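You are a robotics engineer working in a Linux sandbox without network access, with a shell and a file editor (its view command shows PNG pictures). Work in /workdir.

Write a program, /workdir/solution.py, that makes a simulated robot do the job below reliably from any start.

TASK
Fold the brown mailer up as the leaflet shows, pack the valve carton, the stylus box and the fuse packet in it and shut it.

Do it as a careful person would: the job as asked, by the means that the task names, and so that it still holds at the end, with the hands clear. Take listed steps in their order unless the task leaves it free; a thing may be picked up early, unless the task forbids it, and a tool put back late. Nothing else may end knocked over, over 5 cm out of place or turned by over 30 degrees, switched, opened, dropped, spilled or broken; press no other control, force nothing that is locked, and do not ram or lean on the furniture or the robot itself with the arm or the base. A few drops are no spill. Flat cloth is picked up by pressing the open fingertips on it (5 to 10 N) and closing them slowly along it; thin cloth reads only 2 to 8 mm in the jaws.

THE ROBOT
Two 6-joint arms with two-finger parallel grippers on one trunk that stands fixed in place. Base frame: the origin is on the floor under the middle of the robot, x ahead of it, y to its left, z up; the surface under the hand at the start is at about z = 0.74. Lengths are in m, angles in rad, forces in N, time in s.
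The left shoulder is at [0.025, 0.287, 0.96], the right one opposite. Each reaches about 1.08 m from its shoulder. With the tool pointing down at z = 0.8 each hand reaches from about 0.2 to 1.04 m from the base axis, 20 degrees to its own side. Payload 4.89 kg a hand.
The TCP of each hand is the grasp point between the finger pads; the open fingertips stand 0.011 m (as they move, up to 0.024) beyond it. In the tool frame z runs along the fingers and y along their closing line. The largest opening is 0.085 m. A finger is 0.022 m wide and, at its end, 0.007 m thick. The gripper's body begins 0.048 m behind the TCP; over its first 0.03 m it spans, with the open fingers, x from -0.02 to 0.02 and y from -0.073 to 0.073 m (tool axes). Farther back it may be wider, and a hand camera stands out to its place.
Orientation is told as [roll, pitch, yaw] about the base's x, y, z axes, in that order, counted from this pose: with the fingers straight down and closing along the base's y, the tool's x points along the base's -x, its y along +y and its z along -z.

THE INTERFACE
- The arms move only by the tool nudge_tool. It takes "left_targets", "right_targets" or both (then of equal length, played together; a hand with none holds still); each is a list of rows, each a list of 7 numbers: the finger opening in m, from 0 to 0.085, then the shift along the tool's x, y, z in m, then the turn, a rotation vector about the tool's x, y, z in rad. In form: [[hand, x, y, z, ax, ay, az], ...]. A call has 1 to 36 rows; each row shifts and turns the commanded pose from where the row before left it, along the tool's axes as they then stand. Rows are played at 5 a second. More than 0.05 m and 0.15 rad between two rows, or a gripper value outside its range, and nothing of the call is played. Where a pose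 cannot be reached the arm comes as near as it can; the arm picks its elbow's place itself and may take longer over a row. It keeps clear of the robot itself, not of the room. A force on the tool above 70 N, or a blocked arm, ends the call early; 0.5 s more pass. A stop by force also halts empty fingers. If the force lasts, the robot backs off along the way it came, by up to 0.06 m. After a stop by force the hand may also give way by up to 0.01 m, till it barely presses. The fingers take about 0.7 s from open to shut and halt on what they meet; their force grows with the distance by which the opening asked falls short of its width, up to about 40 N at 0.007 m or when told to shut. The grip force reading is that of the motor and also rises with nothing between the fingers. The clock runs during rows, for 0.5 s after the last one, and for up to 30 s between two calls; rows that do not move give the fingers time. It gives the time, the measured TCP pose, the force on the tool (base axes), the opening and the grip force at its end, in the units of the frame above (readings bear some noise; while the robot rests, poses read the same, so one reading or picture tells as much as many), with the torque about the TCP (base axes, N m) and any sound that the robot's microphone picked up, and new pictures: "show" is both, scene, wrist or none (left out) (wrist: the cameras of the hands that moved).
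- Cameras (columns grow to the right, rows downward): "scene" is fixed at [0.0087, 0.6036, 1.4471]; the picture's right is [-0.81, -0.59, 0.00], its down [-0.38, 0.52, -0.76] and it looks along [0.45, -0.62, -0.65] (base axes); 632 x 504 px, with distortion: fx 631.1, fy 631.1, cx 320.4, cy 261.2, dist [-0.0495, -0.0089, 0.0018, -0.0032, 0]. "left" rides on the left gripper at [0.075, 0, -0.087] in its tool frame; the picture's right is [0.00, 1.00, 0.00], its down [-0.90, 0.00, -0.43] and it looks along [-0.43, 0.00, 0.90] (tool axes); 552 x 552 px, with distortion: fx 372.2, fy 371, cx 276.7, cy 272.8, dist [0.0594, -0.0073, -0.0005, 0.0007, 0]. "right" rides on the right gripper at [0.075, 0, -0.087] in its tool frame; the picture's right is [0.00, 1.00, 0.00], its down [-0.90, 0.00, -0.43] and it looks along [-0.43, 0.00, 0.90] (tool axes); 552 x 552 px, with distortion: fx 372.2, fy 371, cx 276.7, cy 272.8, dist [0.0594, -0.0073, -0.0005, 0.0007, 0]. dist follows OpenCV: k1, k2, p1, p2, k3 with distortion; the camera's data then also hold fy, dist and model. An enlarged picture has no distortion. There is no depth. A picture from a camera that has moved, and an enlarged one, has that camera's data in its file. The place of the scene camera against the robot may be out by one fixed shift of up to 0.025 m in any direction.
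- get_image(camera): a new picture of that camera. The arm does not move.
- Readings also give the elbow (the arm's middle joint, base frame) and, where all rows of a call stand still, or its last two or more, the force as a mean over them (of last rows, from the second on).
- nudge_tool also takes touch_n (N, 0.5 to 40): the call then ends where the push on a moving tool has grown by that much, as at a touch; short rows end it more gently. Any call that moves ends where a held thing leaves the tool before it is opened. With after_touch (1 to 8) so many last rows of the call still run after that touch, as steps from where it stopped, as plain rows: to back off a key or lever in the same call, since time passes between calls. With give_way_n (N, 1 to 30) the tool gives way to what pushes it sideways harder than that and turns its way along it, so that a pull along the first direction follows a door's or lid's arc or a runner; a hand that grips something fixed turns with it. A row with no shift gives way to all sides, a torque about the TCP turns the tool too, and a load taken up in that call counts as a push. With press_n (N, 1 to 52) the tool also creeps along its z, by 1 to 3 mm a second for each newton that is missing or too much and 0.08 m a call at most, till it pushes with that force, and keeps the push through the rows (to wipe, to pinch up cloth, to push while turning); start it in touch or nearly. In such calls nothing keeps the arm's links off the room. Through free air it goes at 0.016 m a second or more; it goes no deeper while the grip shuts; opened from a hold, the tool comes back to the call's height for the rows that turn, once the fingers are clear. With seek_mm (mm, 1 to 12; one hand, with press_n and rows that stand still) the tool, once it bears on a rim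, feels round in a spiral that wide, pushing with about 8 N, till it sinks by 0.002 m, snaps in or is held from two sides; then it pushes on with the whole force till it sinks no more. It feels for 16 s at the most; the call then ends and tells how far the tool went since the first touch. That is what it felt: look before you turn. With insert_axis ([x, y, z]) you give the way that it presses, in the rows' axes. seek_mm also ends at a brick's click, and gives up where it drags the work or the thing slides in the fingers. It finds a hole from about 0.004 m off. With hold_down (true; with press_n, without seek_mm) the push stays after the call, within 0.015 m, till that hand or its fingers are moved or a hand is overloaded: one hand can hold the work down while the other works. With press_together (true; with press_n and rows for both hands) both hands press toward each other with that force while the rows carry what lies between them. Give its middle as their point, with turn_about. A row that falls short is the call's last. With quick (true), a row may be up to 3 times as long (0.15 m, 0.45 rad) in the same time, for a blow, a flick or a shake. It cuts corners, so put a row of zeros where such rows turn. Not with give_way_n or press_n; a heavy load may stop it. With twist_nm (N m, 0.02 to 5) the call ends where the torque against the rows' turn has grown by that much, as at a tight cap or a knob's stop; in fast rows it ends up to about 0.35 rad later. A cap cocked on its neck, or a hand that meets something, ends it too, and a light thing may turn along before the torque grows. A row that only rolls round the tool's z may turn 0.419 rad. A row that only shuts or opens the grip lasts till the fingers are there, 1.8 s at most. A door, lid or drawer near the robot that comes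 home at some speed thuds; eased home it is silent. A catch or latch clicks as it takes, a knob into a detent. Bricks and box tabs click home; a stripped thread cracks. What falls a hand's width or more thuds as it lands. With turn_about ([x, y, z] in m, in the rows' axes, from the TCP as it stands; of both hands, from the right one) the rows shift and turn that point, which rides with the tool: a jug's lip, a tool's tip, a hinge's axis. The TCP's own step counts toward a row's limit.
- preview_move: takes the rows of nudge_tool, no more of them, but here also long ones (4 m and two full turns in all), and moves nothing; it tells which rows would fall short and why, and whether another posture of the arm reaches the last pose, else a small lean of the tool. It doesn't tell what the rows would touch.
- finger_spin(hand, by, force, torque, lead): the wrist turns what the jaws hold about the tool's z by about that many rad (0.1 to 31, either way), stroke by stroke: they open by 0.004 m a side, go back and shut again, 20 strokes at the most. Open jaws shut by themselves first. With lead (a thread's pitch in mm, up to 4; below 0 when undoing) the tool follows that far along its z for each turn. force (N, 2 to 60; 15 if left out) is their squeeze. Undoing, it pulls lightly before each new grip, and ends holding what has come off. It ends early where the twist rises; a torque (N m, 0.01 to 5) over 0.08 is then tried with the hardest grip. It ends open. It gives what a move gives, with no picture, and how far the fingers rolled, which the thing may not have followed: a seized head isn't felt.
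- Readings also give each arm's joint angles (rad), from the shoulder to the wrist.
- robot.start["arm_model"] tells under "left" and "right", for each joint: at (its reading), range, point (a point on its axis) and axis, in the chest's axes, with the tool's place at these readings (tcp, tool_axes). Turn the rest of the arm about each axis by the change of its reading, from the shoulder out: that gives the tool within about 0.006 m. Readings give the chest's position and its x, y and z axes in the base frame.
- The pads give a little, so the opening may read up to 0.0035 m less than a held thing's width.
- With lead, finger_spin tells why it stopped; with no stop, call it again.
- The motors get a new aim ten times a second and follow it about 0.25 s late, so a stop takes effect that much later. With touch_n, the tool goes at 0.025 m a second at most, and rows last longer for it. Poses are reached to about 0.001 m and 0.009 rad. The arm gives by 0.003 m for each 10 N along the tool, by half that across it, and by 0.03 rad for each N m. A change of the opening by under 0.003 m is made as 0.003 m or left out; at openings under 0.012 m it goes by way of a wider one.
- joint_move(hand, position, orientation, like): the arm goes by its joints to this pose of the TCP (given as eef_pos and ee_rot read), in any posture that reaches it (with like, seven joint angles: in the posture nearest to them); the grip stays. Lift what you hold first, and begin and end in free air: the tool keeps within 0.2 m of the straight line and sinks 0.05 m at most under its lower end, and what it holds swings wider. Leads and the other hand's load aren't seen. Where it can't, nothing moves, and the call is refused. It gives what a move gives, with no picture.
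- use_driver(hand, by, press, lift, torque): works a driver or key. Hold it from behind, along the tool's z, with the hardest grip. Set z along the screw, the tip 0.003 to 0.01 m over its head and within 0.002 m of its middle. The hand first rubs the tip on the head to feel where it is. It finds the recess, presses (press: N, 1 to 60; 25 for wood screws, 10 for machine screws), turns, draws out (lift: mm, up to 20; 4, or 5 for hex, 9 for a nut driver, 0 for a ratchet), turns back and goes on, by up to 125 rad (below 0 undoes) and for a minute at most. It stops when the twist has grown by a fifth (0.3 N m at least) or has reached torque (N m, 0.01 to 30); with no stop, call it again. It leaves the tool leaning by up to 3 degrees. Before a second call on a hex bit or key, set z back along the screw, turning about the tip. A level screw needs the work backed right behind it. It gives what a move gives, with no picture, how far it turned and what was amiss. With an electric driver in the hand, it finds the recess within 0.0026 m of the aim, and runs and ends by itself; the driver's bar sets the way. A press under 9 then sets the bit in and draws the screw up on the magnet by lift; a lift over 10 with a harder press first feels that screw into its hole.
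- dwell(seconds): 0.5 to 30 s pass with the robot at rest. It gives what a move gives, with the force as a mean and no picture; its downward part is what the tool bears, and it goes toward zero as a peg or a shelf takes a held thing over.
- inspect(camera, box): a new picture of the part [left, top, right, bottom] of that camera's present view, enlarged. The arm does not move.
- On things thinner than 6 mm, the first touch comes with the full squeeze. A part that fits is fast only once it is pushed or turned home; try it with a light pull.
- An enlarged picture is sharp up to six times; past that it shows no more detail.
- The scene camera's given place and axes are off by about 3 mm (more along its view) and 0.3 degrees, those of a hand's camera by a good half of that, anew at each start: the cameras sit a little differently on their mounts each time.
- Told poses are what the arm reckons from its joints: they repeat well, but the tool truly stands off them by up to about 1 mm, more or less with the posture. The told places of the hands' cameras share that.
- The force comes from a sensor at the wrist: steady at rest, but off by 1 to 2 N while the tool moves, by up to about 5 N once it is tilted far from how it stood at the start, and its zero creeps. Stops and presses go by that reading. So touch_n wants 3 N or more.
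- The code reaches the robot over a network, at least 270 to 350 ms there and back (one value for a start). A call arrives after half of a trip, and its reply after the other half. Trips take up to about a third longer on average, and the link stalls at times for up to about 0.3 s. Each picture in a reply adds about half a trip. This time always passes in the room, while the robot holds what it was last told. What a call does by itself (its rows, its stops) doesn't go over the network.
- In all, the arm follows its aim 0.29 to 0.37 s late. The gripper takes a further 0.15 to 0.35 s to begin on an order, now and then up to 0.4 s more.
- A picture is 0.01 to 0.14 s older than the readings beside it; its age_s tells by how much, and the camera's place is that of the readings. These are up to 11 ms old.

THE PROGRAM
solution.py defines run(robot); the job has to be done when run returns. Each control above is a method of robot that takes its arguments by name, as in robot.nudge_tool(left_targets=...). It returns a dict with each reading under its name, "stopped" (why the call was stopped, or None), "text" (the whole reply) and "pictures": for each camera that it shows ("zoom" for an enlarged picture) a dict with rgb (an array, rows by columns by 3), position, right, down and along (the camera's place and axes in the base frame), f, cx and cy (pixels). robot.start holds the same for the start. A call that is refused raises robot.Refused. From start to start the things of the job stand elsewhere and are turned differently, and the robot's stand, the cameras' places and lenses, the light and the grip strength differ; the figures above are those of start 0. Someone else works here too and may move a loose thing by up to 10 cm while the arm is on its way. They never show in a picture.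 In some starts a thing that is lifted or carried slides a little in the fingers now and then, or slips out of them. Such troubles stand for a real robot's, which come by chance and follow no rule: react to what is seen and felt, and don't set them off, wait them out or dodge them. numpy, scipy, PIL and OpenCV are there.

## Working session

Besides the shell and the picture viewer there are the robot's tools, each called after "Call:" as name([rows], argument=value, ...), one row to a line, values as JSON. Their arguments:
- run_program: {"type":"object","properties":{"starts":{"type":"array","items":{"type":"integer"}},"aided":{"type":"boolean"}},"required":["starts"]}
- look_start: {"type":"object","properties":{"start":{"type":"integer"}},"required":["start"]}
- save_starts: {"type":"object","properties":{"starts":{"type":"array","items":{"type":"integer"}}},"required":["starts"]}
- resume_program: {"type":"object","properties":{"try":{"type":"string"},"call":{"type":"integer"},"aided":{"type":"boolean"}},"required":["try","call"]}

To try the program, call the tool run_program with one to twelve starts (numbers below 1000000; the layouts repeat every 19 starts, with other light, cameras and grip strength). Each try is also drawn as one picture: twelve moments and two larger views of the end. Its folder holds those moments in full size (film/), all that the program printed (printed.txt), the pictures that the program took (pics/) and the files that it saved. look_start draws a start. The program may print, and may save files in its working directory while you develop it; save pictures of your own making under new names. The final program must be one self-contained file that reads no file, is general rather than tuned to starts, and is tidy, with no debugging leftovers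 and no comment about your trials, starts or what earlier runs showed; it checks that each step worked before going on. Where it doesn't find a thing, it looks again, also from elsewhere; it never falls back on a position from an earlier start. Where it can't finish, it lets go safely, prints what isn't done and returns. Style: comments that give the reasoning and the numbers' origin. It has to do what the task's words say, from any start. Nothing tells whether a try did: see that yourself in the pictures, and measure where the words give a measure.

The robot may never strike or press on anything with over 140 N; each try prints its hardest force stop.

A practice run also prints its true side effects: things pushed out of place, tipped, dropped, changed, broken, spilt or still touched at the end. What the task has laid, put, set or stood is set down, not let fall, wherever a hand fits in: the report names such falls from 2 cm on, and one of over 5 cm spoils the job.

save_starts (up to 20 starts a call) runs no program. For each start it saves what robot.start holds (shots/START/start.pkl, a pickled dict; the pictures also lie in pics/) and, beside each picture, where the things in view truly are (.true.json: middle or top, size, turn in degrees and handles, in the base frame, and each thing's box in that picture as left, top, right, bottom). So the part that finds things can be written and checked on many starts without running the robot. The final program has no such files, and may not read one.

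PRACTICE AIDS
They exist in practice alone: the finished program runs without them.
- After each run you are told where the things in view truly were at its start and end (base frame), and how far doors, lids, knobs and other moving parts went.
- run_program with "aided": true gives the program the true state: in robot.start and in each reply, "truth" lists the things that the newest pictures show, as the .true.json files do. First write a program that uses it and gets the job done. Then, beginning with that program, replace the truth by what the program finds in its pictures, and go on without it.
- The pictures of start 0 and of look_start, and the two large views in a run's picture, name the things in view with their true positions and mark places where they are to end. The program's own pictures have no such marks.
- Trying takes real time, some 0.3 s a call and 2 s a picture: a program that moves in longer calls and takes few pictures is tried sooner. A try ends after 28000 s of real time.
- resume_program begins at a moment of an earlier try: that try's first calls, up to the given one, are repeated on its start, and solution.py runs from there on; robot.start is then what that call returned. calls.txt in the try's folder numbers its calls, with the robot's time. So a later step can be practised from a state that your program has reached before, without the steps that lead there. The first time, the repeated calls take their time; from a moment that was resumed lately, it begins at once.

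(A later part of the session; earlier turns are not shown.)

View /tmp/contents.png

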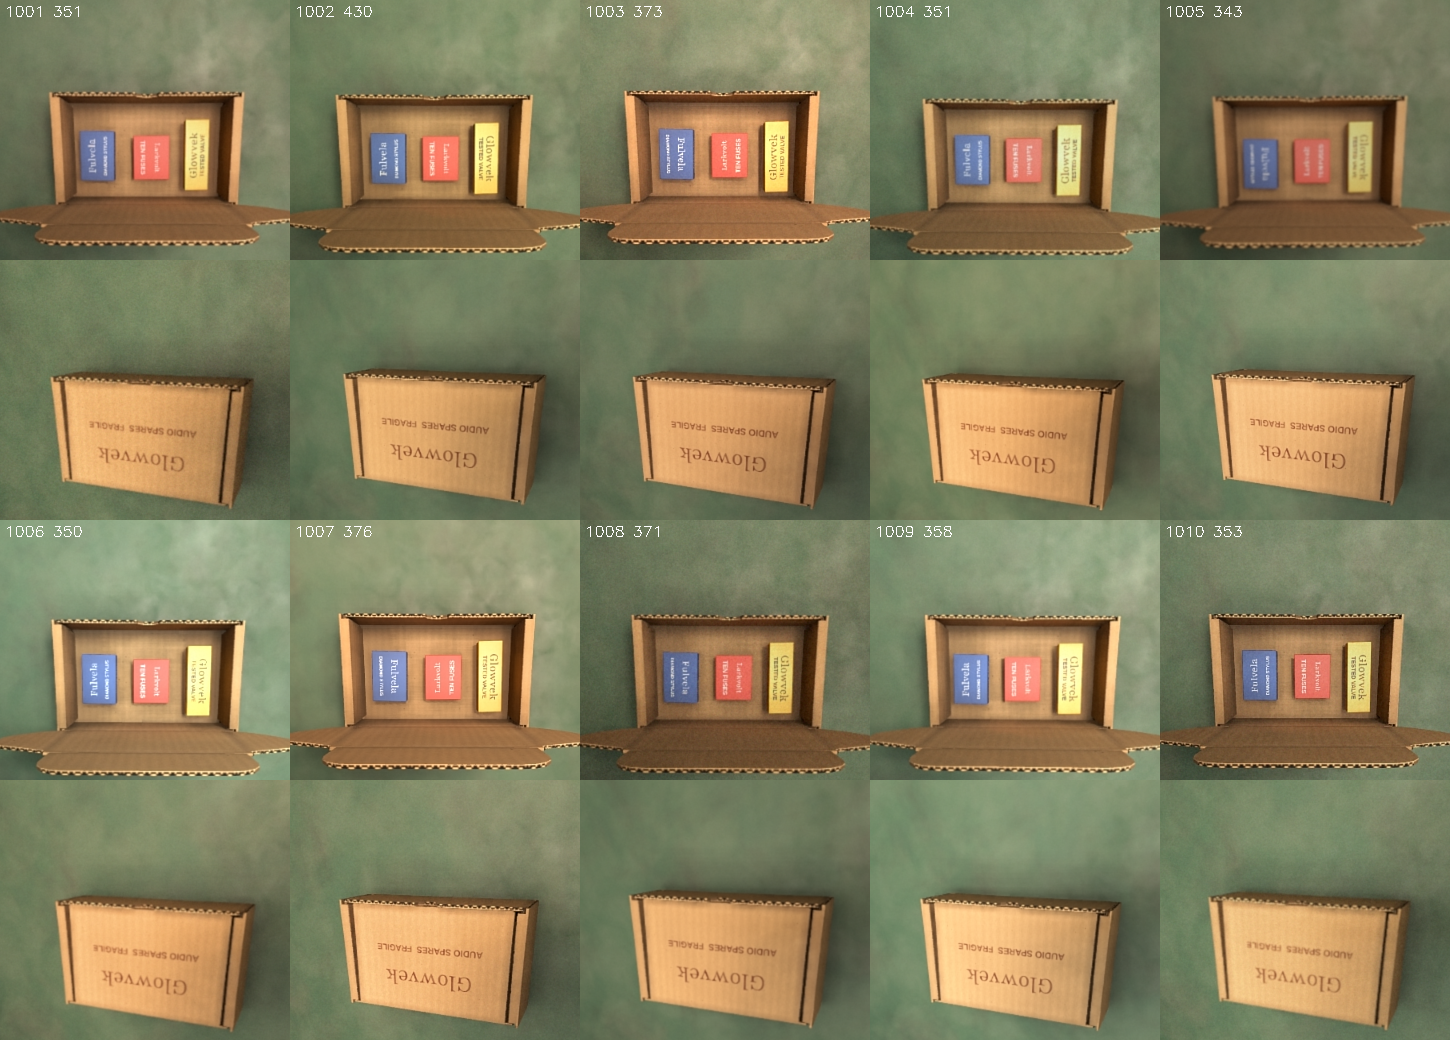

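Call:
run_program(starts=[1011,1012,1013,1014,1015,1016,1017,1018,1019])

```text
start 1011: the program ran to its end; ended at 970 s after 275 calls; force stops 1, the hardest at 70 N; side effects: none; picture: runs/065_start1011/film.png
truly, at the start (base frame, m): brown mailer middle [0.371, -0.028, 0.741], turned -90.0 degrees; valve carton middle [0.309, 0.236, 0.752], turned -150.0 degrees; brown mailer inside top [0.375, -0.028, 0.743], turned -90.0 degrees; stylus box middle [0.472, -0.216, 0.749], turned -80.0 degrees; fuse packet middle [0.468, -0.345, 0.748], turned -43.0 degrees; brown mailer left lid wing middle [0.531, 0.069, 0.741], turned to 0.0 degrees (shut 90.0, open 0.0); mailer leaflet middle [0.73, -0.149, 0.873], turned -93.0 degrees; brown mailer right lid wing middle [0.529, -0.128, 0.741], turned to 0.0 degrees (shut 90.0, open 0.0); brown mailer left back ear middle [0.451, 0.079, 0.741], turned to 0.0 degrees (shut 90.0, open 0.0); brown mailer tuck flap middle [0.605, -0.03, 0.741], turned to -0.0 degrees (shut 90.0, open 0.0); brown mailer right back ear middle [0.449, -0.136, 0.741], turned to 0.0 degrees (shut 90.0, open 0.0); brown mailer right inner wall middle [0.369, -0.209, 0.741], turned to -0.0 degrees (shut 90.0, open 0.0); brown mailer lid middle [0.53, -0.03, 0.741], turned to -0.0 degrees (shut 90.0, open 0.0); brown mailer right wall top middle [0.369, -0.178, 0.741], turned to -0.0 degrees (shut 90.0, open 0.0); brown mailer right outer wall middle [0.37, -0.146, 0.741], turned to -0.0 degrees (shut 90.0, open 0.0); brown mailer back wall middle [0.451, -0.029, 0.741], turned to -0.0 degrees (shut 90.0, open 0.0)
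truly, at the end (base frame, m): brown mailer middle [0.471, -0.119, 0.741], turned -86.0 degrees; valve carton middle [0.473, -0.091, 0.755], turned -176.0 degrees; brown mailer inside top [0.475, -0.118, 0.743], turned -86.0 degrees; stylus box middle [0.567, -0.39, 0.749], turned 0.0 degrees; fuse packet middle [0.466, -0.39, 0.748], turned 0.0 degrees; brown mailer right wall top middle [0.477, -0.204, 0.799], turned to 94.3 degrees (shut 90.0, open 0.0); brown mailer right inner wall middle [0.477, -0.2, 0.771], turned to 84.9 degrees (shut 90.0, open 0.0); brown mailer right outer wall middle [0.477, -0.207, 0.771], turned to 89.5 degrees (shut 90.0, open 0.0); brown mailer right lid wing middle [0.529, -0.213, 0.85], turned to 0.9 degrees (shut 90.0, open 0.0); brown mailer lid middle [0.523, -0.115, 0.849], turned to 0.2 degrees (shut 90.0, open 0.0); brown mailer back wall middle [0.523, -0.115, 0.771], turned to 90.0 degrees (shut 90.0, open 0.0); brown mailer front wall middle [0.42, -0.122, 0.77], turned to 89.4 degrees (shut 90.0, open 0.0); brown mailer tuck flap middle [0.522, -0.115, 0.925], turned to 0.3 degrees (shut 90.0, open 0.0); brown mailer left wall top middle [0.465, -0.034, 0.799], turned to 94.0 degrees (shut 90.0, open 0.0); brown mailer left inner wall middle [0.466, -0.037, 0.771], turned to 85.3 degrees (shut 90.0, open 0.0); brown mailer left outer wall middle [0.465, -0.03, 0.771], turned to 89.5 degrees (shut 90.0, open 0.0)
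truly, parts that move: brown mailer left lid wing turns from 90 (shut) to 0 (open) degrees: 0 at the start, 0 to 0 on the way, 0 at the end; brown mailer right lid wing turns from 90 (shut) to 0 (open) degrees: 0 at the start, 0 to 1.6 on the way, 0.9 at the end; brown mailer left back ear turns from 90 (shut) to 0 (open) degrees: 0 at the start, -36.6 to 165.5 on the way, 89.4 at the end; brown mailer tuck flap turns from 90 (shut) to 0 (open) degrees: -0 at the start, -5.8 to 0.5 on the way, 0.3 at the end; brown mailer right back ear turns from 90 (shut) to 0 (open) degrees: 0 at the start, -36.6 to 161.9 on the way, 89.4 at the end; brown mailer right inner wall turns from 90 (shut) to 0 (open) degrees: -0 at the start, -0 to 108.9 on the way, 84.9 at the end; brown mailer lid turns from 90 (shut) to 0 (open) degrees: -0 at the start, -0 to 10.9 on the way, 0.2 at the end; brown mailer right wall top turns from 90 (shut) to 0 (open) degrees: -0 at the start, -0 to 98.8 on the way, 94.3 at the end
Stopped: a place is out of reach. Not done: packing the three items, shutting the lid.

start 1012: the program ran to its end; ended at 1274 s after 362 calls; force stops 1, the hardest at 70 N; side effects: none; picture: runs/065_start1012/film.png
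truly, at the start (base frame, m): brown mailer middle [0.346, -0.015, 0.741], turned -84.0 degrees; valve carton middle [0.424, 0.218, 0.752], turned 57.0 degrees; brown mailer inside top [0.35, -0.015, 0.743], turned -84.0 degrees; stylus box middle [0.361, -0.328, 0.749], turned 78.0 degrees; fuse packet middle [0.45, -0.29, 0.748], turned -85.0 degrees; brown mailer left lid wing middle [0.495, 0.099, 0.741], turned to 0.0 degrees (shut 90.0, open 0.0); brown mailer tuck flap middle [0.58, 0.01, 0.741], turned to -0.0 degrees (shut 90.0, open 0.0); brown mailer lid middle [0.505, 0.002, 0.741], turned to -0.0 degrees (shut 90.0, open 0.0); mailer leaflet middle [0.755, -0.018, 0.873], turned -80.0 degrees; brown mailer left back ear middle [0.413, 0.1, 0.741], turned to 0.0 degrees (shut 90.0, open 0.0); brown mailer back wall middle [0.426, -0.007, 0.741], turned to -0.0 degrees (shut 90.0, open 0.0); brown mailer right lid wing middle [0.515, -0.096, 0.741], turned to 0.0 degrees (shut 90.0, open 0.0); brown mailer left outer wall middle [0.334, 0.102, 0.741], turned to -0.0 degrees (shut 90.0, open 0.0); brown mailer left wall top middle [0.33, 0.134, 0.741], turned to -0.0 degrees (shut 90.0, open 0.0); brown mailer right back ear middle [0.436, -0.114, 0.741], turned to 0.0 degrees (shut 90.0, open 0.0); brown mailer left inner wall middle [0.327, 0.165, 0.741], turned to -0.0 degrees (shut 90.0, open 0.0)
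truly, at the end (base frame, m): brown mailer middle [0.475, 0.003, 0.741], turned -88.0 degrees; brown mailer left wall top middle [0.471, 0.088, 0.799], turned to 92.4 degrees (shut 90.0, open 0.0); brown mailer right wall top middle [0.478, -0.082, 0.799], turned to 94.0 degrees (shut 90.0, open 0.0); brown mailer left outer wall middle [0.471, 0.091, 0.771], turned to 89.5 degrees (shut 90.0, open 0.0); brown mailer left lid wing middle [0.472, 0.079, 0.776], turned to 91.5 degrees (shut 90.0, open 0.0); brown mailer right outer wall middle [0.478, -0.086, 0.771], turned to 89.5 degrees (shut 90.0, open 0.0); brown mailer right lid wing middle [0.479, -0.073, 0.776], turned to 91.4 degrees (shut 90.0, open 0.0); brown mailer right inner wall middle [0.478, -0.078, 0.771], turned to 85.3 degrees (shut 90.0, open 0.0); brown mailer lid middle [0.475, 0.003, 0.797], turned to 91.4 degrees (shut 90.0, open 0.0); brown mailer front wall middle [0.423, 0.001, 0.77], turned to 89.2 degrees (shut 90.0, open 0.0); brown mailer back wall middle [0.526, 0.005, 0.771], turned to 91.2 degrees (shut 90.0, open 0.0)
truly, parts that move: brown mailer left lid wing turns from 90 (shut) to 0 (open) degrees: 0 at the start, -1.5 to 172 on the way, 91.5 at the end; brown mailer tuck flap turns from 90 (shut) to 0 (open) degrees: -0 at the start, -4.1 to 111.9 on the way, 88.2 at the end; brown mailer lid turns from 90 (shut) to 0 (open) degrees: -0 at the start, -8.7 to 91.4 on the way, 91.4 at the end; brown mailer left back ear turns from 90 (shut) to 0 (open) degrees: 0 at the start, -35.1 to 160.5 on the way, 89.5 at the end; brown mailer back wall turns from 90 (shut) to 0 (open) degrees: -0 at the start, -0 to 149.8 on the way, 91.2 at the end; brown mailer right lid wing turns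 from 90 (shut) to 0 (open) degrees: 0 at the start, 0 to 172 on the way, 91.4 at the end; brown mailer left outer wall turns from 90 (shut) to 0 (open) degrees: -0 at the start, -0.1 to 90.5 on the way, 89.5 at the end; brown mailer left wall top turns from 90 (shut) to 0 (open) degrees: -0 at the start, -1.2 to 98.1 on the way, 92.4 at the end
The mailer is folded, packed and shut.

start 1013: the program ran to its end; ended at 1344 s after 376 calls; force stops 1, the hardest at 70 N; side effects: none; picture: runs/065_start1013/film.png
truly, at the start (base frame, m): brown mailer middle [0.418, -0.046, 0.741], turned -60.0 degrees; valve carton middle [0.46, 0.251, 0.752], turned 29.0 degrees; brown mailer inside top [0.421, -0.044, 0.743], turned -60.0 degrees; stylus box middle [0.654, -0.255, 0.749], turned -68.0 degrees; fuse packet middle [0.574, -0.282, 0.748], turned -100.0 degrees; brown mailer right inner wall middle [0.509, -0.203, 0.741], turned to -0.0 degrees (shut 90.0, open 0.0); brown mailer right wall top middle [0.493, -0.176, 0.741], turned to -0.0 degrees (shut 90.0, open 0.0); brown mailer right outer wall middle [0.477, -0.148, 0.741], turned to -0.0 degrees (shut 90.0, open 0.0); mailer leaflet middle [0.791, 0.068, 0.873], turned -82.0 degrees; brown mailer right front ear middle [0.403, -0.179, 0.741], turned to -0.0 degrees (shut 90.0, open 0.0); brown mailer tuck flap middle [0.621, 0.071, 0.741], turned to -0.0 degrees (shut 90.0, open 0.0); brown mailer left lid wing middle [0.507, 0.119, 0.741], turned to 0.0 degrees (shut 90.0, open 0.0); brown mailer right back ear middle [0.54, -0.1, 0.741], turned to 0.0 degrees (shut 90.0, open 0.0); brown mailer lid middle [0.556, 0.034, 0.741], turned to -0.0 degrees (shut 90.0, open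 0.0); brown mailer left back ear middle [0.432, 0.086, 0.741], turned to 0.0 degrees (shut 90.0, open 0.0); brown mailer back wall middle [0.488, -0.006, 0.741], turned to -0.0 degrees (shut 90.0, open 0.0)
truly, at the end (base frame, m): brown mailer middle [0.485, 0.001, 0.741], turned -85.0 degrees; brown mailer left wall top middle [0.478, 0.086, 0.799], turned to 92.6 degrees (shut 90.0, open 0.0); brown mailer right wall top middle [0.493, -0.083, 0.799], turned to 94.0 degrees (shut 90.0, open 0.0); brown mailer left outer wall middle [0.478, 0.09, 0.771], turned to 89.5 degrees (shut 90.0, open 0.0); brown mailer left lid wing middle [0.48, 0.078, 0.776], turned to 92.1 degrees (shut 90.0, open 0.0); brown mailer right outer wall middle [0.493, -0.087, 0.771], turned to 89.5 degrees (shut 90.0, open 0.0); brown mailer right lid wing middle [0.493, -0.074, 0.776], turned to 92.5 degrees (shut 90.0, open 0.0); brown mailer right inner wall middle [0.492, -0.08, 0.771], turned to 85.3 degrees (shut 90.0, open 0.0); brown mailer lid middle [0.486, 0.001, 0.797], turned to 91.4 degrees (shut 90.0, open 0.0); brown mailer front wall middle [0.434, -0.003, 0.77], turned to 89.2 degrees (shut 90.0, open 0.0); brown mailer tuck flap middle [0.437, -0.003, 0.77], turned to 88.2 degrees (shut 90.0, open 0.0); brown mailer back wall middle [0.536, 0.006, 0.771], turned to 91.2 degrees (shut 90.0, open 0.0)
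truly, parts that move: brown mailer right inner wall turns from 90 (shut) to 0 (open) degrees: -0 at the start, -0 to 101.2 on the way, 85.3 at the end; brown mailer right wall top turns from 90 (shut) to 0 (open) degrees: -0 at the start, -0 to 98.3 on the way, 94 at the end; brown mailer right outer wall turns from 90 (shut) to 0 (open) degrees: -0 at the start, -0 to 90.5 on the way, 89.5 at the end; brown mailer right front ear turns from 90 (shut) to 0 (open) degrees: -0 at the start, -26.4 to 152.1 on the way, 89.4 at the end; brown mailer tuck flap turns from 90 (shut) to 0 (open) degrees: -0 at the start, -2.5 to 108.5 on the way, 88.2 at the end; brown mailer left lid wing turns from 90 (shut) to 0 (open) degrees: 0 at the start, -1.4 to 172 on the way, 92.1 at the end; brown mailer right back ear turns from 90 (shut) to 0 (open) degrees: 0 at the start, -27.9 to 167.1 on the way, 89.5 at the end; brown mailer lid turns from 90 (shut) to 0 (open) degrees: -0 at the start, -11 to 91.4 on the way, 91.4 at the end
The mailer is folded, packed and shut.

start 1014: the program ran to its end; ended at 1259 s after 358 calls; force stops 0; side effects: none; picture: runs/065_start1014/film.png
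truly, at the start (base frame, m): brown mailer middle [0.356, 0.047, 0.741], turned -122.0 degrees; valve carton middle [0.324, 0.292, 0.752], turned -158.0 degrees; brown mailer inside top [0.359, 0.045, 0.743], turned -122.0 degrees; stylus box middle [0.499, -0.29, 0.749], turned 136.0 degrees; fuse packet middle [0.588, -0.209, 0.748], turned 90.0 degrees; brown mailer left inner wall middle [0.452, 0.201, 0.741], turned to -0.0 degrees (shut 90.0, open 0.0); brown mailer left wall top middle [0.435, 0.175, 0.741], turned to -0.0 degrees (shut 90.0, open 0.0); brown mailer left back ear middle [0.48, 0.097, 0.741], turned to 0.0 degrees (shut 90.0, open 0.0); brown mailer left lid wing middle [0.543, 0.046, 0.741], turned to 0.0 degrees (shut 90.0, open 0.0); brown mailer left outer wall middle [0.418, 0.147, 0.741], turned to -0.0 degrees (shut 90.0, open 0.0); brown mailer tuck flap middle [0.555, -0.077, 0.741], turned to -0.0 degrees (shut 90.0, open 0.0); mailer leaflet middle [0.79, -0.019, 0.873], turned -79.0 degrees; brown mailer right lid wing middle [0.44, -0.12, 0.741], turned to 0.0 degrees (shut 90.0, open 0.0); brown mailer left front ear middle [0.346, 0.18, 0.741], turned to -0.0 degrees (shut 90.0, open 0.0); brown mailer lid middle [0.491, -0.037, 0.741], turned to -0.0 degrees (shut 90.0, open 0.0)
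truly, at the end (base frame, m): brown mailer middle [0.477, 0.002, 0.741], turned -87.0 degrees; brown mailer left wall top middle [0.472, 0.087, 0.799], turned to 92.7 degrees (shut 90.0, open 0.0); brown mailer right wall top middle [0.481, -0.083, 0.799], turned to 93.3 degrees (shut 90.0, open 0.0); brown mailer left outer wall middle [0.472, 0.09, 0.771], turned to 89.5 degrees (shut 90.0, open 0.0); brown mailer left lid wing middle [0.474, 0.078, 0.776], turned to 91.6 degrees (shut 90.0, open 0.0); brown mailer left inner wall middle [0.473, 0.083, 0.771], turned to 86.6 degrees (shut 90.0, open 0.0); brown mailer right outer wall middle [0.481, -0.086, 0.771], turned to 89.5 degrees (shut 90.0, open 0.0); brown mailer right lid wing middle [0.482, -0.074, 0.776], turned to 91.8 degrees (shut 90.0, open 0.0); brown mailer right inner wall middle [0.481, -0.079, 0.771], turned to 85.9 degrees (shut 90.0, open 0.0); brown mailer lid middle [0.477, 0.002, 0.797], turned to 91.4 degrees (shut 90.0, open 0.0); brown mailer front wall middle [0.425, -0.001, 0.77], turned to 89.3 degrees (shut 90.0, open 0.0); brown mailer back wall middle [0.528, 0.005, 0.771], turned to 91.1 degrees (shut 90.0, open 0.0)
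truly, parts that move: brown mailer left inner wall turns from 90 (shut) to 0 (open) degrees: -0 at the start, -0 to 110.4 on the way, 86.6 at the end; brown mailer left wall top turns from 90 (shut) to 0 (open) degrees: -0 at the start, -1.2 to 98.2 on the way, 92.7 at the end; brown mailer left back ear turns from 90 (shut) to 0 (open) degrees: 0 at the start, -31.4 to 160.8 on the way, 89.5 at the end; brown mailer left lid wing turns from 90 (shut) to 0 (open) degrees: 0 at the start, -1.4 to 172 on the way, 91.6 at the end; brown mailer left outer wall turns from 90 (shut) to 0 (open) degrees: -0 at the start, -0.1 to 90.5 on the way, 89.5 at the end; brown mailer tuck flap turns from 90 (shut) to 0 (open) degrees: -0 at the start, -0.7 to 110.9 on the way, 88.1 at the end; brown mailer right lid wing turns from 90 (shut) to 0 (open) degrees: 0 at the start, 0 to 172 on the way, 91.8 at the end; brown mailer left front ear turns from 90 (shut) to 0 (open) degrees: -0 at the start, -22.5 to 163.6 on the way, 89.4 at the end
The mailer is folded, packed and shut.

start 1015: the program ran to its end; ended at 65 s after 10 calls; force stops 0; side effects: none; picture: runs/065_start1015/film.png
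truly, at the start (base frame, m): brown mailer middle [0.41, -0.042, 0.741], turned -118.0 degrees; valve carton middle [0.431, 0.241, 0.752], turned 107.0 degrees; brown mailer inside top [0.413, -0.044, 0.743], turned -118.0 degrees; stylus box middle [0.494, -0.285, 0.749], turned 174.0 degrees; fuse packet middle [0.347, -0.292, 0.748], turned -100.0 degrees; brown mailer left inner wall middle [0.496, 0.117, 0.741], turned to -0.0 degrees (shut 90.0, open 0.0); brown mailer left wall top middle [0.481, 0.089, 0.741], turned to -0.0 degrees (shut 90.0, open 0.0); brown mailer left back ear middle [0.53, 0.015, 0.741], turned to 0.0 degrees (shut 90.0, open 0.0); brown mailer left outer wall middle [0.466, 0.061, 0.741], turned to -0.0 degrees (shut 90.0, open 0.0); brown mailer left lid wing middle [0.597, -0.032, 0.741], turned to 0.0 degrees (shut 90.0, open 0.0); brown mailer right lid wing middle [0.504, -0.205, 0.741], turned to 0.0 degrees (shut 90.0, open 0.0); brown mailer tuck flap middle [0.616, -0.154, 0.741], turned to -0.0 degrees (shut 90.0, open 0.0); brown mailer left front ear middle [0.391, 0.09, 0.741], turned to -0.0 degrees (shut 90.0, open 0.0); brown mailer right back ear middle [0.429, -0.175, 0.741], turned to 0.0 degrees (shut 90.0, open 0.0); brown mailer back wall middle [0.481, -0.081, 0.741], turned to -0.0 degrees (shut 90.0, open 0.0); brown mailer lid middle [0.55, -0.118, 0.741], turned to -0.0 degrees (shut 90.0, open 0.0)
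truly, at the end (base frame, m): brown mailer middle [0.41, -0.042, 0.741], turned -118.0 degrees; valve carton middle [0.431, 0.241, 0.752], turned 107.0 degrees; brown mailer inside top [0.413, -0.044, 0.743], turned -118.0 degrees; stylus box middle [0.494, -0.285, 0.749], turned 174.0 degrees; fuse packet middle [0.347, -0.292, 0.748], turned -100.0 degrees; brown mailer right lid wing middle [0.504, -0.205, 0.741], turned to 0.0 degrees (shut 90.0, open 0.0); brown mailer right back ear middle [0.429, -0.175, 0.741], turned to 0.0 degrees (shut 90.0, open 0.0); brown mailer right inner wall middle [0.324, -0.202, 0.741], turned to -0.0 degrees (shut 90.0, open 0.0); brown mailer right wall top middle [0.339, -0.174, 0.741], turned to -0.0 degrees (shut 90.0, open 0.0); brown mailer right outer wall middle [0.354, -0.146, 0.741], turned to -0.0 degrees (shut 90.0, open 0.0); brown mailer left inner wall middle [0.496, 0.117, 0.741], turned to -0.0 degrees (shut 90.0, open 0.0); brown mailer lid middle [0.55, -0.118, 0.741], turned to -0.0 degrees (shut 90.0, open 0.0); brown mailer left wall top middle [0.481, 0.089, 0.741], turned to -0.0 degrees (shut 90.0, open 0.0); brown mailer left front ear middle [0.391, 0.09, 0.741], turned to -0.0 degrees (shut 90.0, open 0.0); brown mailer back wall middle [0.481, -0.081, 0.741], turned to -0.0 degrees (shut 90.0, open 0.0); brown mailer tuck flap middle [0.616, -0.154, 0.741], turned to -0.0 degrees (shut 90.0, open 0.0)
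truly, parts that move: brown mailer left inner wall turns from 90 (shut) to 0 (open) degrees: -0 at the start, -0 to -0 on the way, -0 at the end; brown mailer left wall top turns from 90 (shut) to 0 (open) degrees: -0 at the start, -0 to -0 on the way, -0 at the end; brown mailer left back ear turns from 90 (shut) to 0 (open) degrees: 0 at the start, 0 to 0 on the way, 0 at the end; brown mailer left outer wall turns from 90 (shut) to 0 (open) degrees: -0 at the start, -0 to -0 on the way, -0 at the end; brown mailer left lid wing turns from 90 (shut) to 0 (open) degrees: 0 at the start, 0 to 0 on the way, 0 at the end; brown mailer right lid wing turns from 90 (shut) to 0 (open) degrees: 0 at the start, 0 to 0 on the way, 0 at the end; brown mailer tuck flap turns from 90 (shut) to 0 (open) degrees: -0 at the start, -0 to -0 on the way, -0 at the end; brown mailer left front ear turns from 90 (shut) to 0 (open) degrees: -0 at the start, -0 to -0 on the way, -0 at the end
Stopped: not found: the mailer. Not done: laying the blank out, raising the back wall, making room in front of the mailer, raising the front wall, folding the ears in, rolling the sides over the ears, packing the three items, shutting the lid.

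start 1016: the program ran to its end; ended at 1268 s after 365 calls; force stops 1, the hardest at 70 N; side effects: none; picture: runs/065_start1016/film.png
truly, at the start (base frame, m): brown mailer middle [0.605, 0.038, 0.741], turned -126.0 degrees; valve carton middle [0.763, 0.253, 0.752], turned -176.0 degrees; brown mailer inside top [0.608, 0.036, 0.743], turned -126.0 degrees; stylus box middle [0.845, -0.245, 0.749], turned -2.0 degrees; fuse packet middle [0.65, -0.273, 0.748], turned -12.0 degrees; brown mailer left front ear middle [0.603, 0.172, 0.741], turned to -0.0 degrees (shut 90.0, open 0.0); brown mailer left outer wall middle [0.673, 0.134, 0.741], turned to -0.0 degrees (shut 90.0, open 0.0); brown mailer left wall top middle [0.692, 0.16, 0.741], turned to -0.0 degrees (shut 90.0, open 0.0); brown mailer left inner wall middle [0.71, 0.186, 0.741], turned to -0.0 degrees (shut 90.0, open 0.0); brown mailer front wall middle [0.539, 0.085, 0.741], turned to 0.0 degrees (shut 90.0, open 0.0); brown mailer right inner wall middle [0.499, -0.109, 0.741], turned to -0.0 degrees (shut 90.0, open 0.0); brown mailer left back ear middle [0.731, 0.079, 0.741], turned to 0.0 degrees (shut 90.0, open 0.0); brown mailer right wall top middle [0.517, -0.084, 0.741], turned to -0.0 degrees (shut 90.0, open 0.0); brown mailer right back ear middle [0.606, -0.095, 0.741], turned to 0.0 degrees (shut 90.0, open 0.0); brown mailer right outer wall middle [0.536, -0.057, 0.741], turned to -0.0 degrees (shut 90.0, open 0.0); brown mailer back wall middle [0.67, -0.009, 0.741], turned to -0.0 degrees (shut 90.0, open 0.0)
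truly, at the end (base frame, m): brown mailer middle [0.614, 0.004, 0.741], turned -89.0 degrees; brown mailer left wall top middle [0.613, 0.089, 0.799], turned to 93.6 degrees (shut 90.0, open 0.0); brown mailer right wall top middle [0.615, -0.081, 0.799], turned to 92.2 degrees (shut 90.0, open 0.0); brown mailer left outer wall middle [0.613, 0.093, 0.771], turned to 89.5 degrees (shut 90.0, open 0.0); brown mailer left lid wing middle [0.614, 0.081, 0.776], turned to 91.9 degrees (shut 90.0, open 0.0); brown mailer right outer wall middle [0.615, -0.084, 0.771], turned to 89.5 degrees (shut 90.0, open 0.0); brown mailer right lid wing middle [0.616, -0.072, 0.776], turned to 91.0 degrees (shut 90.0, open 0.0); brown mailer right inner wall middle [0.615, -0.077, 0.771], turned to 87.0 degrees (shut 90.0, open 0.0); brown mailer front wall middle [0.562, 0.004, 0.77], turned to 89.2 degrees (shut 90.0, open 0.0); brown mailer lid middle [0.614, 0.004, 0.797], turned to 91.4 degrees (shut 90.0, open 0.0); brown mailer tuck flap middle [0.565, 0.004, 0.769], turned to 88.2 degrees (shut 90.0, open 0.0)
truly, parts that move: brown mailer left front ear turns from 90 (shut) to 0 (open) degrees: -0 at the start, -16.9 to 160.8 on the way, 89.4 at the end; brown mailer left outer wall turns from 90 (shut) to 0 (open) degrees: -0 at the start, -0.1 to 90.5 on the way, 89.5 at the end; brown mailer left wall top turns from 90 (shut) to 0 (open) degrees: -0 at the start, -1.2 to 98 on the way, 93.6 at the end; brown mailer left inner wall turns from 90 (shut) to 0 (open) degrees: -0 at the start, -0 to 103.8 on the way, 85.6 at the end; brown mailer front wall turns from 90 (shut) to 0 (open) degrees: 0 at the start, 0 to 144 on the way, 89.2 at the end; brown mailer right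 inner wall turns from 90 (shut) to 0 (open) degrees: -0 at the start, -0 to 100 on the way, 87 at the end; brown mailer left back ear turns from 90 (shut) to 0 (open) degrees: 0 at the start, -27.8 to 163.5 on the way, 89.5 at the end; brown mailer right wall top turns from 90 (shut) to 0 (open) degrees: -0 at the start, -0 to 98.4 on the way, 92.2 at the end
The mailer is folded, packed and shut.

start 1017: the program ran to its end; ended at 1229 s after 352 calls; force stops 0; side effects: none; picture: runs/065_start1017/film.png
truly, at the start (base frame, m): brown mailer middle [0.489, 0.021, 0.741], turned -127.0 degrees; valve carton middle [0.562, 0.316, 0.752], turned -151.0 degrees; brown mailer inside top [0.492, 0.019, 0.743], turned -127.0 degrees; stylus box middle [0.721, -0.354, 0.749], turned 15.0 degrees; fuse packet middle [0.801, -0.219, 0.748], turned -171.0 degrees; brown mailer left inner wall middle [0.598, 0.166, 0.741], turned to -0.0 degrees (shut 90.0, open 0.0); brown mailer left wall top middle [0.579, 0.141, 0.741], turned to -0.0 degrees (shut 90.0, open 0.0); brown mailer right lid wing middle [0.557, -0.153, 0.741], turned to 0.0 degrees (shut 90.0, open 0.0); brown mailer left outer wall middle [0.559, 0.115, 0.741], turned to -0.0 degrees (shut 90.0, open 0.0); brown mailer right back ear middle [0.487, -0.112, 0.741], turned to 0.0 degrees (shut 90.0, open 0.0); brown mailer left back ear middle [0.616, 0.06, 0.741], turned to 0.0 degrees (shut 90.0, open 0.0); brown mailer left front ear middle [0.49, 0.155, 0.741], turned to -0.0 degrees (shut 90.0, open 0.0); brown mailer tuck flap middle [0.676, -0.12, 0.741], turned to -0.0 degrees (shut 90.0, open 0.0); brown mailer lid middle [0.616, -0.075, 0.741], turned to -0.0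 degrees (shut 90.0, open 0.0); brown mailer right inner wall middle [0.38, -0.124, 0.741], turned to -0.0 degrees (shut 90.0, open 0.0); brown mailer right wall top middle [0.398, -0.098, 0.741], turned to -0.0 degrees (shut 90.0, open 0.0)
truly, at the end (base frame, m): brown mailer middle [0.512, 0.004, 0.741], turned -90.0 degrees; brown mailer left wall top middle [0.512, 0.089, 0.799], turned to 90.7 degrees (shut 90.0, open 0.0); brown mailer right wall top middle [0.512, -0.082, 0.799], turned to 92.1 degrees (shut 90.0, open 0.0); brown mailer left outer wall middle [0.512, 0.092, 0.771], turned to 89.5 degrees (shut 90.0, open 0.0); brown mailer left lid wing middle [0.513, 0.08, 0.776], turned to 91.9 degrees (shut 90.0, open 0.0); brown mailer left inner wall middle [0.512, 0.085, 0.771], turned to 88.6 degrees (shut 90.0, open 0.0); brown mailer right outer wall middle [0.512, -0.085, 0.771], turned to 89.5 degrees (shut 90.0, open 0.0); brown mailer right lid wing middle [0.513, -0.073, 0.776], turned to 91.6 degrees (shut 90.0, open 0.0); brown mailer right inner wall middle [0.512, -0.078, 0.771], turned to 87.1 degrees (shut 90.0, open 0.0); brown mailer lid middle [0.513, 0.004, 0.797], turned to 91.4 degrees (shut 90.0, open 0.0); brown mailer front wall middle [0.46, 0.004, 0.77], turned to 89.2 degrees (shut 90.0, open 0.0); brown mailer back wall middle [0.563, 0.004, 0.771], turned to 91.2 degrees (shut 90.0, open 0.0)
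truly, parts that move: brown mailer left inner wall turns from 90 (shut) to 0 (open) degrees: -0 at the start, -0 to 110.3 on the way, 88.6 at the end; brown mailer left wall top turns from 90 (shut) to 0 (open) degrees: -0 at the start, -1.1 to 98.2 on the way, 90.7 at the end; brown mailer right lid wing turns from 90 (shut) to 0 (open) degrees: 0 at the start, 0 to 172 on the way, 91.6 at the end; brown mailer left outer wall turns from 90 (shut) to 0 (open) degrees: -0 at the start, -0.3 to 90.5 on the way, 89.5 at the end; brown mailer right back ear turns from 90 (shut) to 0 (open) degrees: 0 at the start, -30.2 to 153.7 on the way, 89.5 at the end; brown mailer left back ear turns from 90 (shut) to 0 (open) degrees: 0 at the start, -30.2 to 162.7 on the way, 89.5 at the end; brown mailer left front ear turns from 90 (shut) to 0 (open) degrees: -0 at the start, -20.7 to 162.9 on the way, 89.4 at the end; brown mailer tuck flap turns from 90 (shut) to 0 (open) degrees: -0 at the start, -4.4 to 110 on the way, 88.2 at the end
The mailer is folded, packed and shut.

start 1018: the program ran to its end; ended at 1259 s after 356 calls; force stops 0; side effects: none; picture: runs/065_start1018/film.png
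truly, at the start (base frame, m): brown mailer middle [0.54, -0.103, 0.741], turned -121.0 degrees; valve carton middle [0.736, 0.123, 0.752], turned -53.0 degrees; brown mailer inside top [0.543, -0.105, 0.743], turned -121.0 degrees; stylus box middle [0.762, -0.325, 0.749], turned 107.0 degrees; fuse packet middle [0.545, -0.308, 0.748], turned -74.0 degrees; brown mailer right inner wall middle [0.446, -0.258, 0.741], turned to -0.0 degrees (shut 90.0, open 0.0); brown mailer right wall top middle [0.462, -0.231, 0.741], turned to -0.0 degrees (shut 90.0, open 0.0); brown mailer right outer wall middle [0.479, -0.203, 0.741], turned to -0.0 degrees (shut 90.0, open 0.0); brown mailer right back ear middle [0.552, -0.236, 0.741], turned to 0.0 degrees (shut 90.0, open 0.0); brown mailer right front ear middle [0.416, -0.154, 0.741], turned to -0.0 degrees (shut 90.0, open 0.0); brown mailer right lid wing middle [0.625, -0.27, 0.741], turned to 0.0 degrees (shut 90.0, open 0.0); brown mailer left front ear middle [0.528, 0.03, 0.741], turned to -0.0 degrees (shut 90.0, open 0.0); brown mailer left inner wall middle [0.634, 0.052, 0.741], turned to -0.0 degrees (shut 90.0, open 0.0); brown mailer left wall top middle [0.618, 0.025, 0.741], turned to -0.0 degrees (shut 90.0, open 0.0); brown mailer left outer wall middle [0.601, -0.003, 0.741], turned to -0.0 degrees (shut 90.0, open 0.0); brown mailer back wall middle [0.609, -0.145, 0.741], turned to -0.0 degrees (shut 90.0, open 0.0)
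truly, at the end (base frame, m): brown mailer left wall top middle [0.566, 0.085, 0.799], turned to 93.2 degrees (shut 90.0, open 0.0); brown mailer right wall top middle [0.567, -0.086, 0.799], turned to 92.1 degrees (shut 90.0, open 0.0); brown mailer left outer wall middle [0.566, 0.088, 0.771], turned to 89.5 degrees (shut 90.0, open 0.0); brown mailer left lid wing middle [0.567, 0.076, 0.776], turned to 91.7 degrees (shut 90.0, open 0.0); brown mailer right outer wall middle [0.567, -0.089, 0.771], turned to 89.5 degrees (shut 90.0, open 0.0); brown mailer right lid wing middle [0.568, -0.077, 0.776], turned to 91.5 degrees (shut 90.0, open 0.0); brown mailer right inner wall middle [0.567, -0.082, 0.771], turned to 87.2 degrees (shut 90.0, open 0.0); brown mailer lid middle [0.567, -0.001, 0.797], turned to 91.4 degrees (shut 90.0, open 0.0); brown mailer front wall middle [0.514, -0.001, 0.77], turned to 89.2 degrees (shut 90.0, open 0.0); brown mailer back wall middle [0.617, 0.0, 0.771], turned to 91.2 degrees (shut 90.0, open 0.0)
truly, parts that move: brown mailer right inner wall turns from 90 (shut) to 0 (open) degrees: -0 at the start, -0.1 to 109.6 on the way, 87.2 at the end; brown mailer right wall top turns from 90 (shut) to 0 (open) degrees: -0 at the start, -0 to 98.4 on the way, 92.1 at the end; brown mailer right outer wall turns from 90 (shut) to 0 (open) degrees: -0 at the start, -0 to 90.4 on the way, 89.5 at the end; brown mailer right back ear turns from 90 (shut) to 0 (open) degrees: 0 at the start, -33.6 to 155.1 on the way, 89.4 at the end; brown mailer right front ear turns from 90 (shut) to 0 (open) degrees: -0 at the start, -17.7 to 158.4 on the way, 89.4 at the end; brown mailer right lid wing turns from 90 (shut) to 0 (open) degrees: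 0 at the start, 0 to 172 on the way, 91.5 at the end; brown mailer left front ear turns from 90 (shut) to 0 (open) degrees: -0 at the start, -17.7 to 164.7 on the way, 89.4 at the end; brown mailer left inner wall turns from 90 (shut) to 0 (open) degrees: -0 at the start, -0 to 99.8 on the way, 86 at the end
The mailer is folded, packed and shut.

start 1019: the program ran to its end; ended at 1235 s after 357 calls; force stops 1, the hardest at 70 N; side effects: none; picture: runs/065_start1019/film.png
truly, at the start (base frame, m): brown mailer middle [0.411, -0.024, 0.741], turned -92.0 degrees; valve carton middle [0.623, 0.198, 0.752], turned 164.0 degrees; brown mailer inside top [0.415, -0.024, 0.743], turned -92.0 degrees; stylus box middle [0.527, -0.221, 0.749], turned -169.0 degrees; fuse packet middle [0.425, -0.3, 0.748], turned 42.0 degrees; brown mailer right inner wall middle [0.405, -0.206, 0.741], turned to -0.0 degrees (shut 90.0, open 0.0); brown mailer right back ear middle [0.486, -0.135, 0.741], turned to 0.0 degrees (shut 90.0, open 0.0); brown mailer left lid wing middle [0.575, 0.068, 0.741], turned to 0.0 degrees (shut 90.0, open 0.0); brown mailer right wall top middle [0.406, -0.174, 0.741], turned to -0.0 degrees (shut 90.0, open 0.0); brown mailer right lid wing middle [0.567, -0.128, 0.741], turned to 0.0 degrees (shut 90.0, open 0.0); brown mailer right outer wall middle [0.407, -0.142, 0.741], turned to -0.0 degrees (shut 90.0, open 0.0); brown mailer left back ear middle [0.494, 0.08, 0.741], turned to 0.0 degrees (shut 90.0, open 0.0); mailer leaflet middle [0.827, 0.032, 0.873], turned -82.0 degrees; brown mailer left inner wall middle [0.418, 0.157, 0.741], turned to -0.0 degrees (shut 90.0, open 0.0); brown mailer left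 wall top middle [0.417, 0.125, 0.741], turned to -0.0 degrees (shut 90.0, open 0.0); brown mailer lid middle [0.571, -0.03, 0.741], turned to -0.0 degrees (shut 90.0, open 0.0)
truly, at the end (base frame, m): brown mailer middle [0.475, 0.002, 0.741], turned -88.0 degrees; brown mailer left wall top middle [0.472, 0.087, 0.799], turned to 91.7 degrees (shut 90.0, open 0.0); brown mailer right wall top middle [0.479, -0.084, 0.799], turned to 92.8 degrees (shut 90.0, open 0.0); brown mailer left outer wall middle [0.472, 0.09, 0.771], turned to 89.5 degrees (shut 90.0, open 0.0); brown mailer left lid wing middle [0.474, 0.078, 0.776], turned to 91.5 degrees (shut 90.0, open 0.0); brown mailer right outer wall middle [0.479, -0.087, 0.771], turned to 89.5 degrees (shut 90.0, open 0.0); brown mailer right lid wing middle [0.479, -0.075, 0.776], turned to 90.9 degrees (shut 90.0, open 0.0); brown mailer right inner wall middle [0.478, -0.08, 0.771], turned to 86.5 degrees (shut 90.0, open 0.0); brown mailer lid middle [0.476, 0.002, 0.797], turned to 91.4 degrees (shut 90.0, open 0.0); brown mailer front wall middle [0.424, 0.0, 0.77], turned to 89.2 degrees (shut 90.0, open 0.0); brown mailer back wall middle [0.526, 0.003, 0.771], turned to 91.2 degrees (shut 90.0, open 0.0)
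truly, parts that move: brown mailer right inner wall turns from 90 (shut) to 0 (open) degrees: -0 at the start, -0 to 101.9 on the way, 86.5 at the end; brown mailer right back ear turns from 90 (shut) to 0 (open) degrees: 0 at the start, -27.8 to 158.4 on the way, 89.5 at the end; brown mailer left lid wing turns from 90 (shut) to 0 (open) degrees: 0 at the start, -1.5 to 172 on the way, 91.5 at the end; brown mailer right wall top turns from 90 (shut) to 0 (open) degrees: -0 at the start, -0 to 98.4 on the way, 92.8 at the end; brown mailer right lid wing turns from 90 (shut) to 0 (open) degrees: 0 at the start, 0 to 172 on the way, 90.9 at the end; brown mailer right outer wall turns from 90 (shut) to 0 (open) degrees: -0 at the start, -0 to 90.4 on the way, 89.5 at the end; brown mailer left back ear turns from 90 (shut) to 0 (open) degrees: 0 at the start, -27.8 to 161.2 on the way, 89.5 at the end; brown mailer left inner wall turns from 90 (shut) to 0 (open) degrees: -0 at the start, -0 to 108.5 on the way, 87.5 at the end
The mailer is folded, packed and shut.
```

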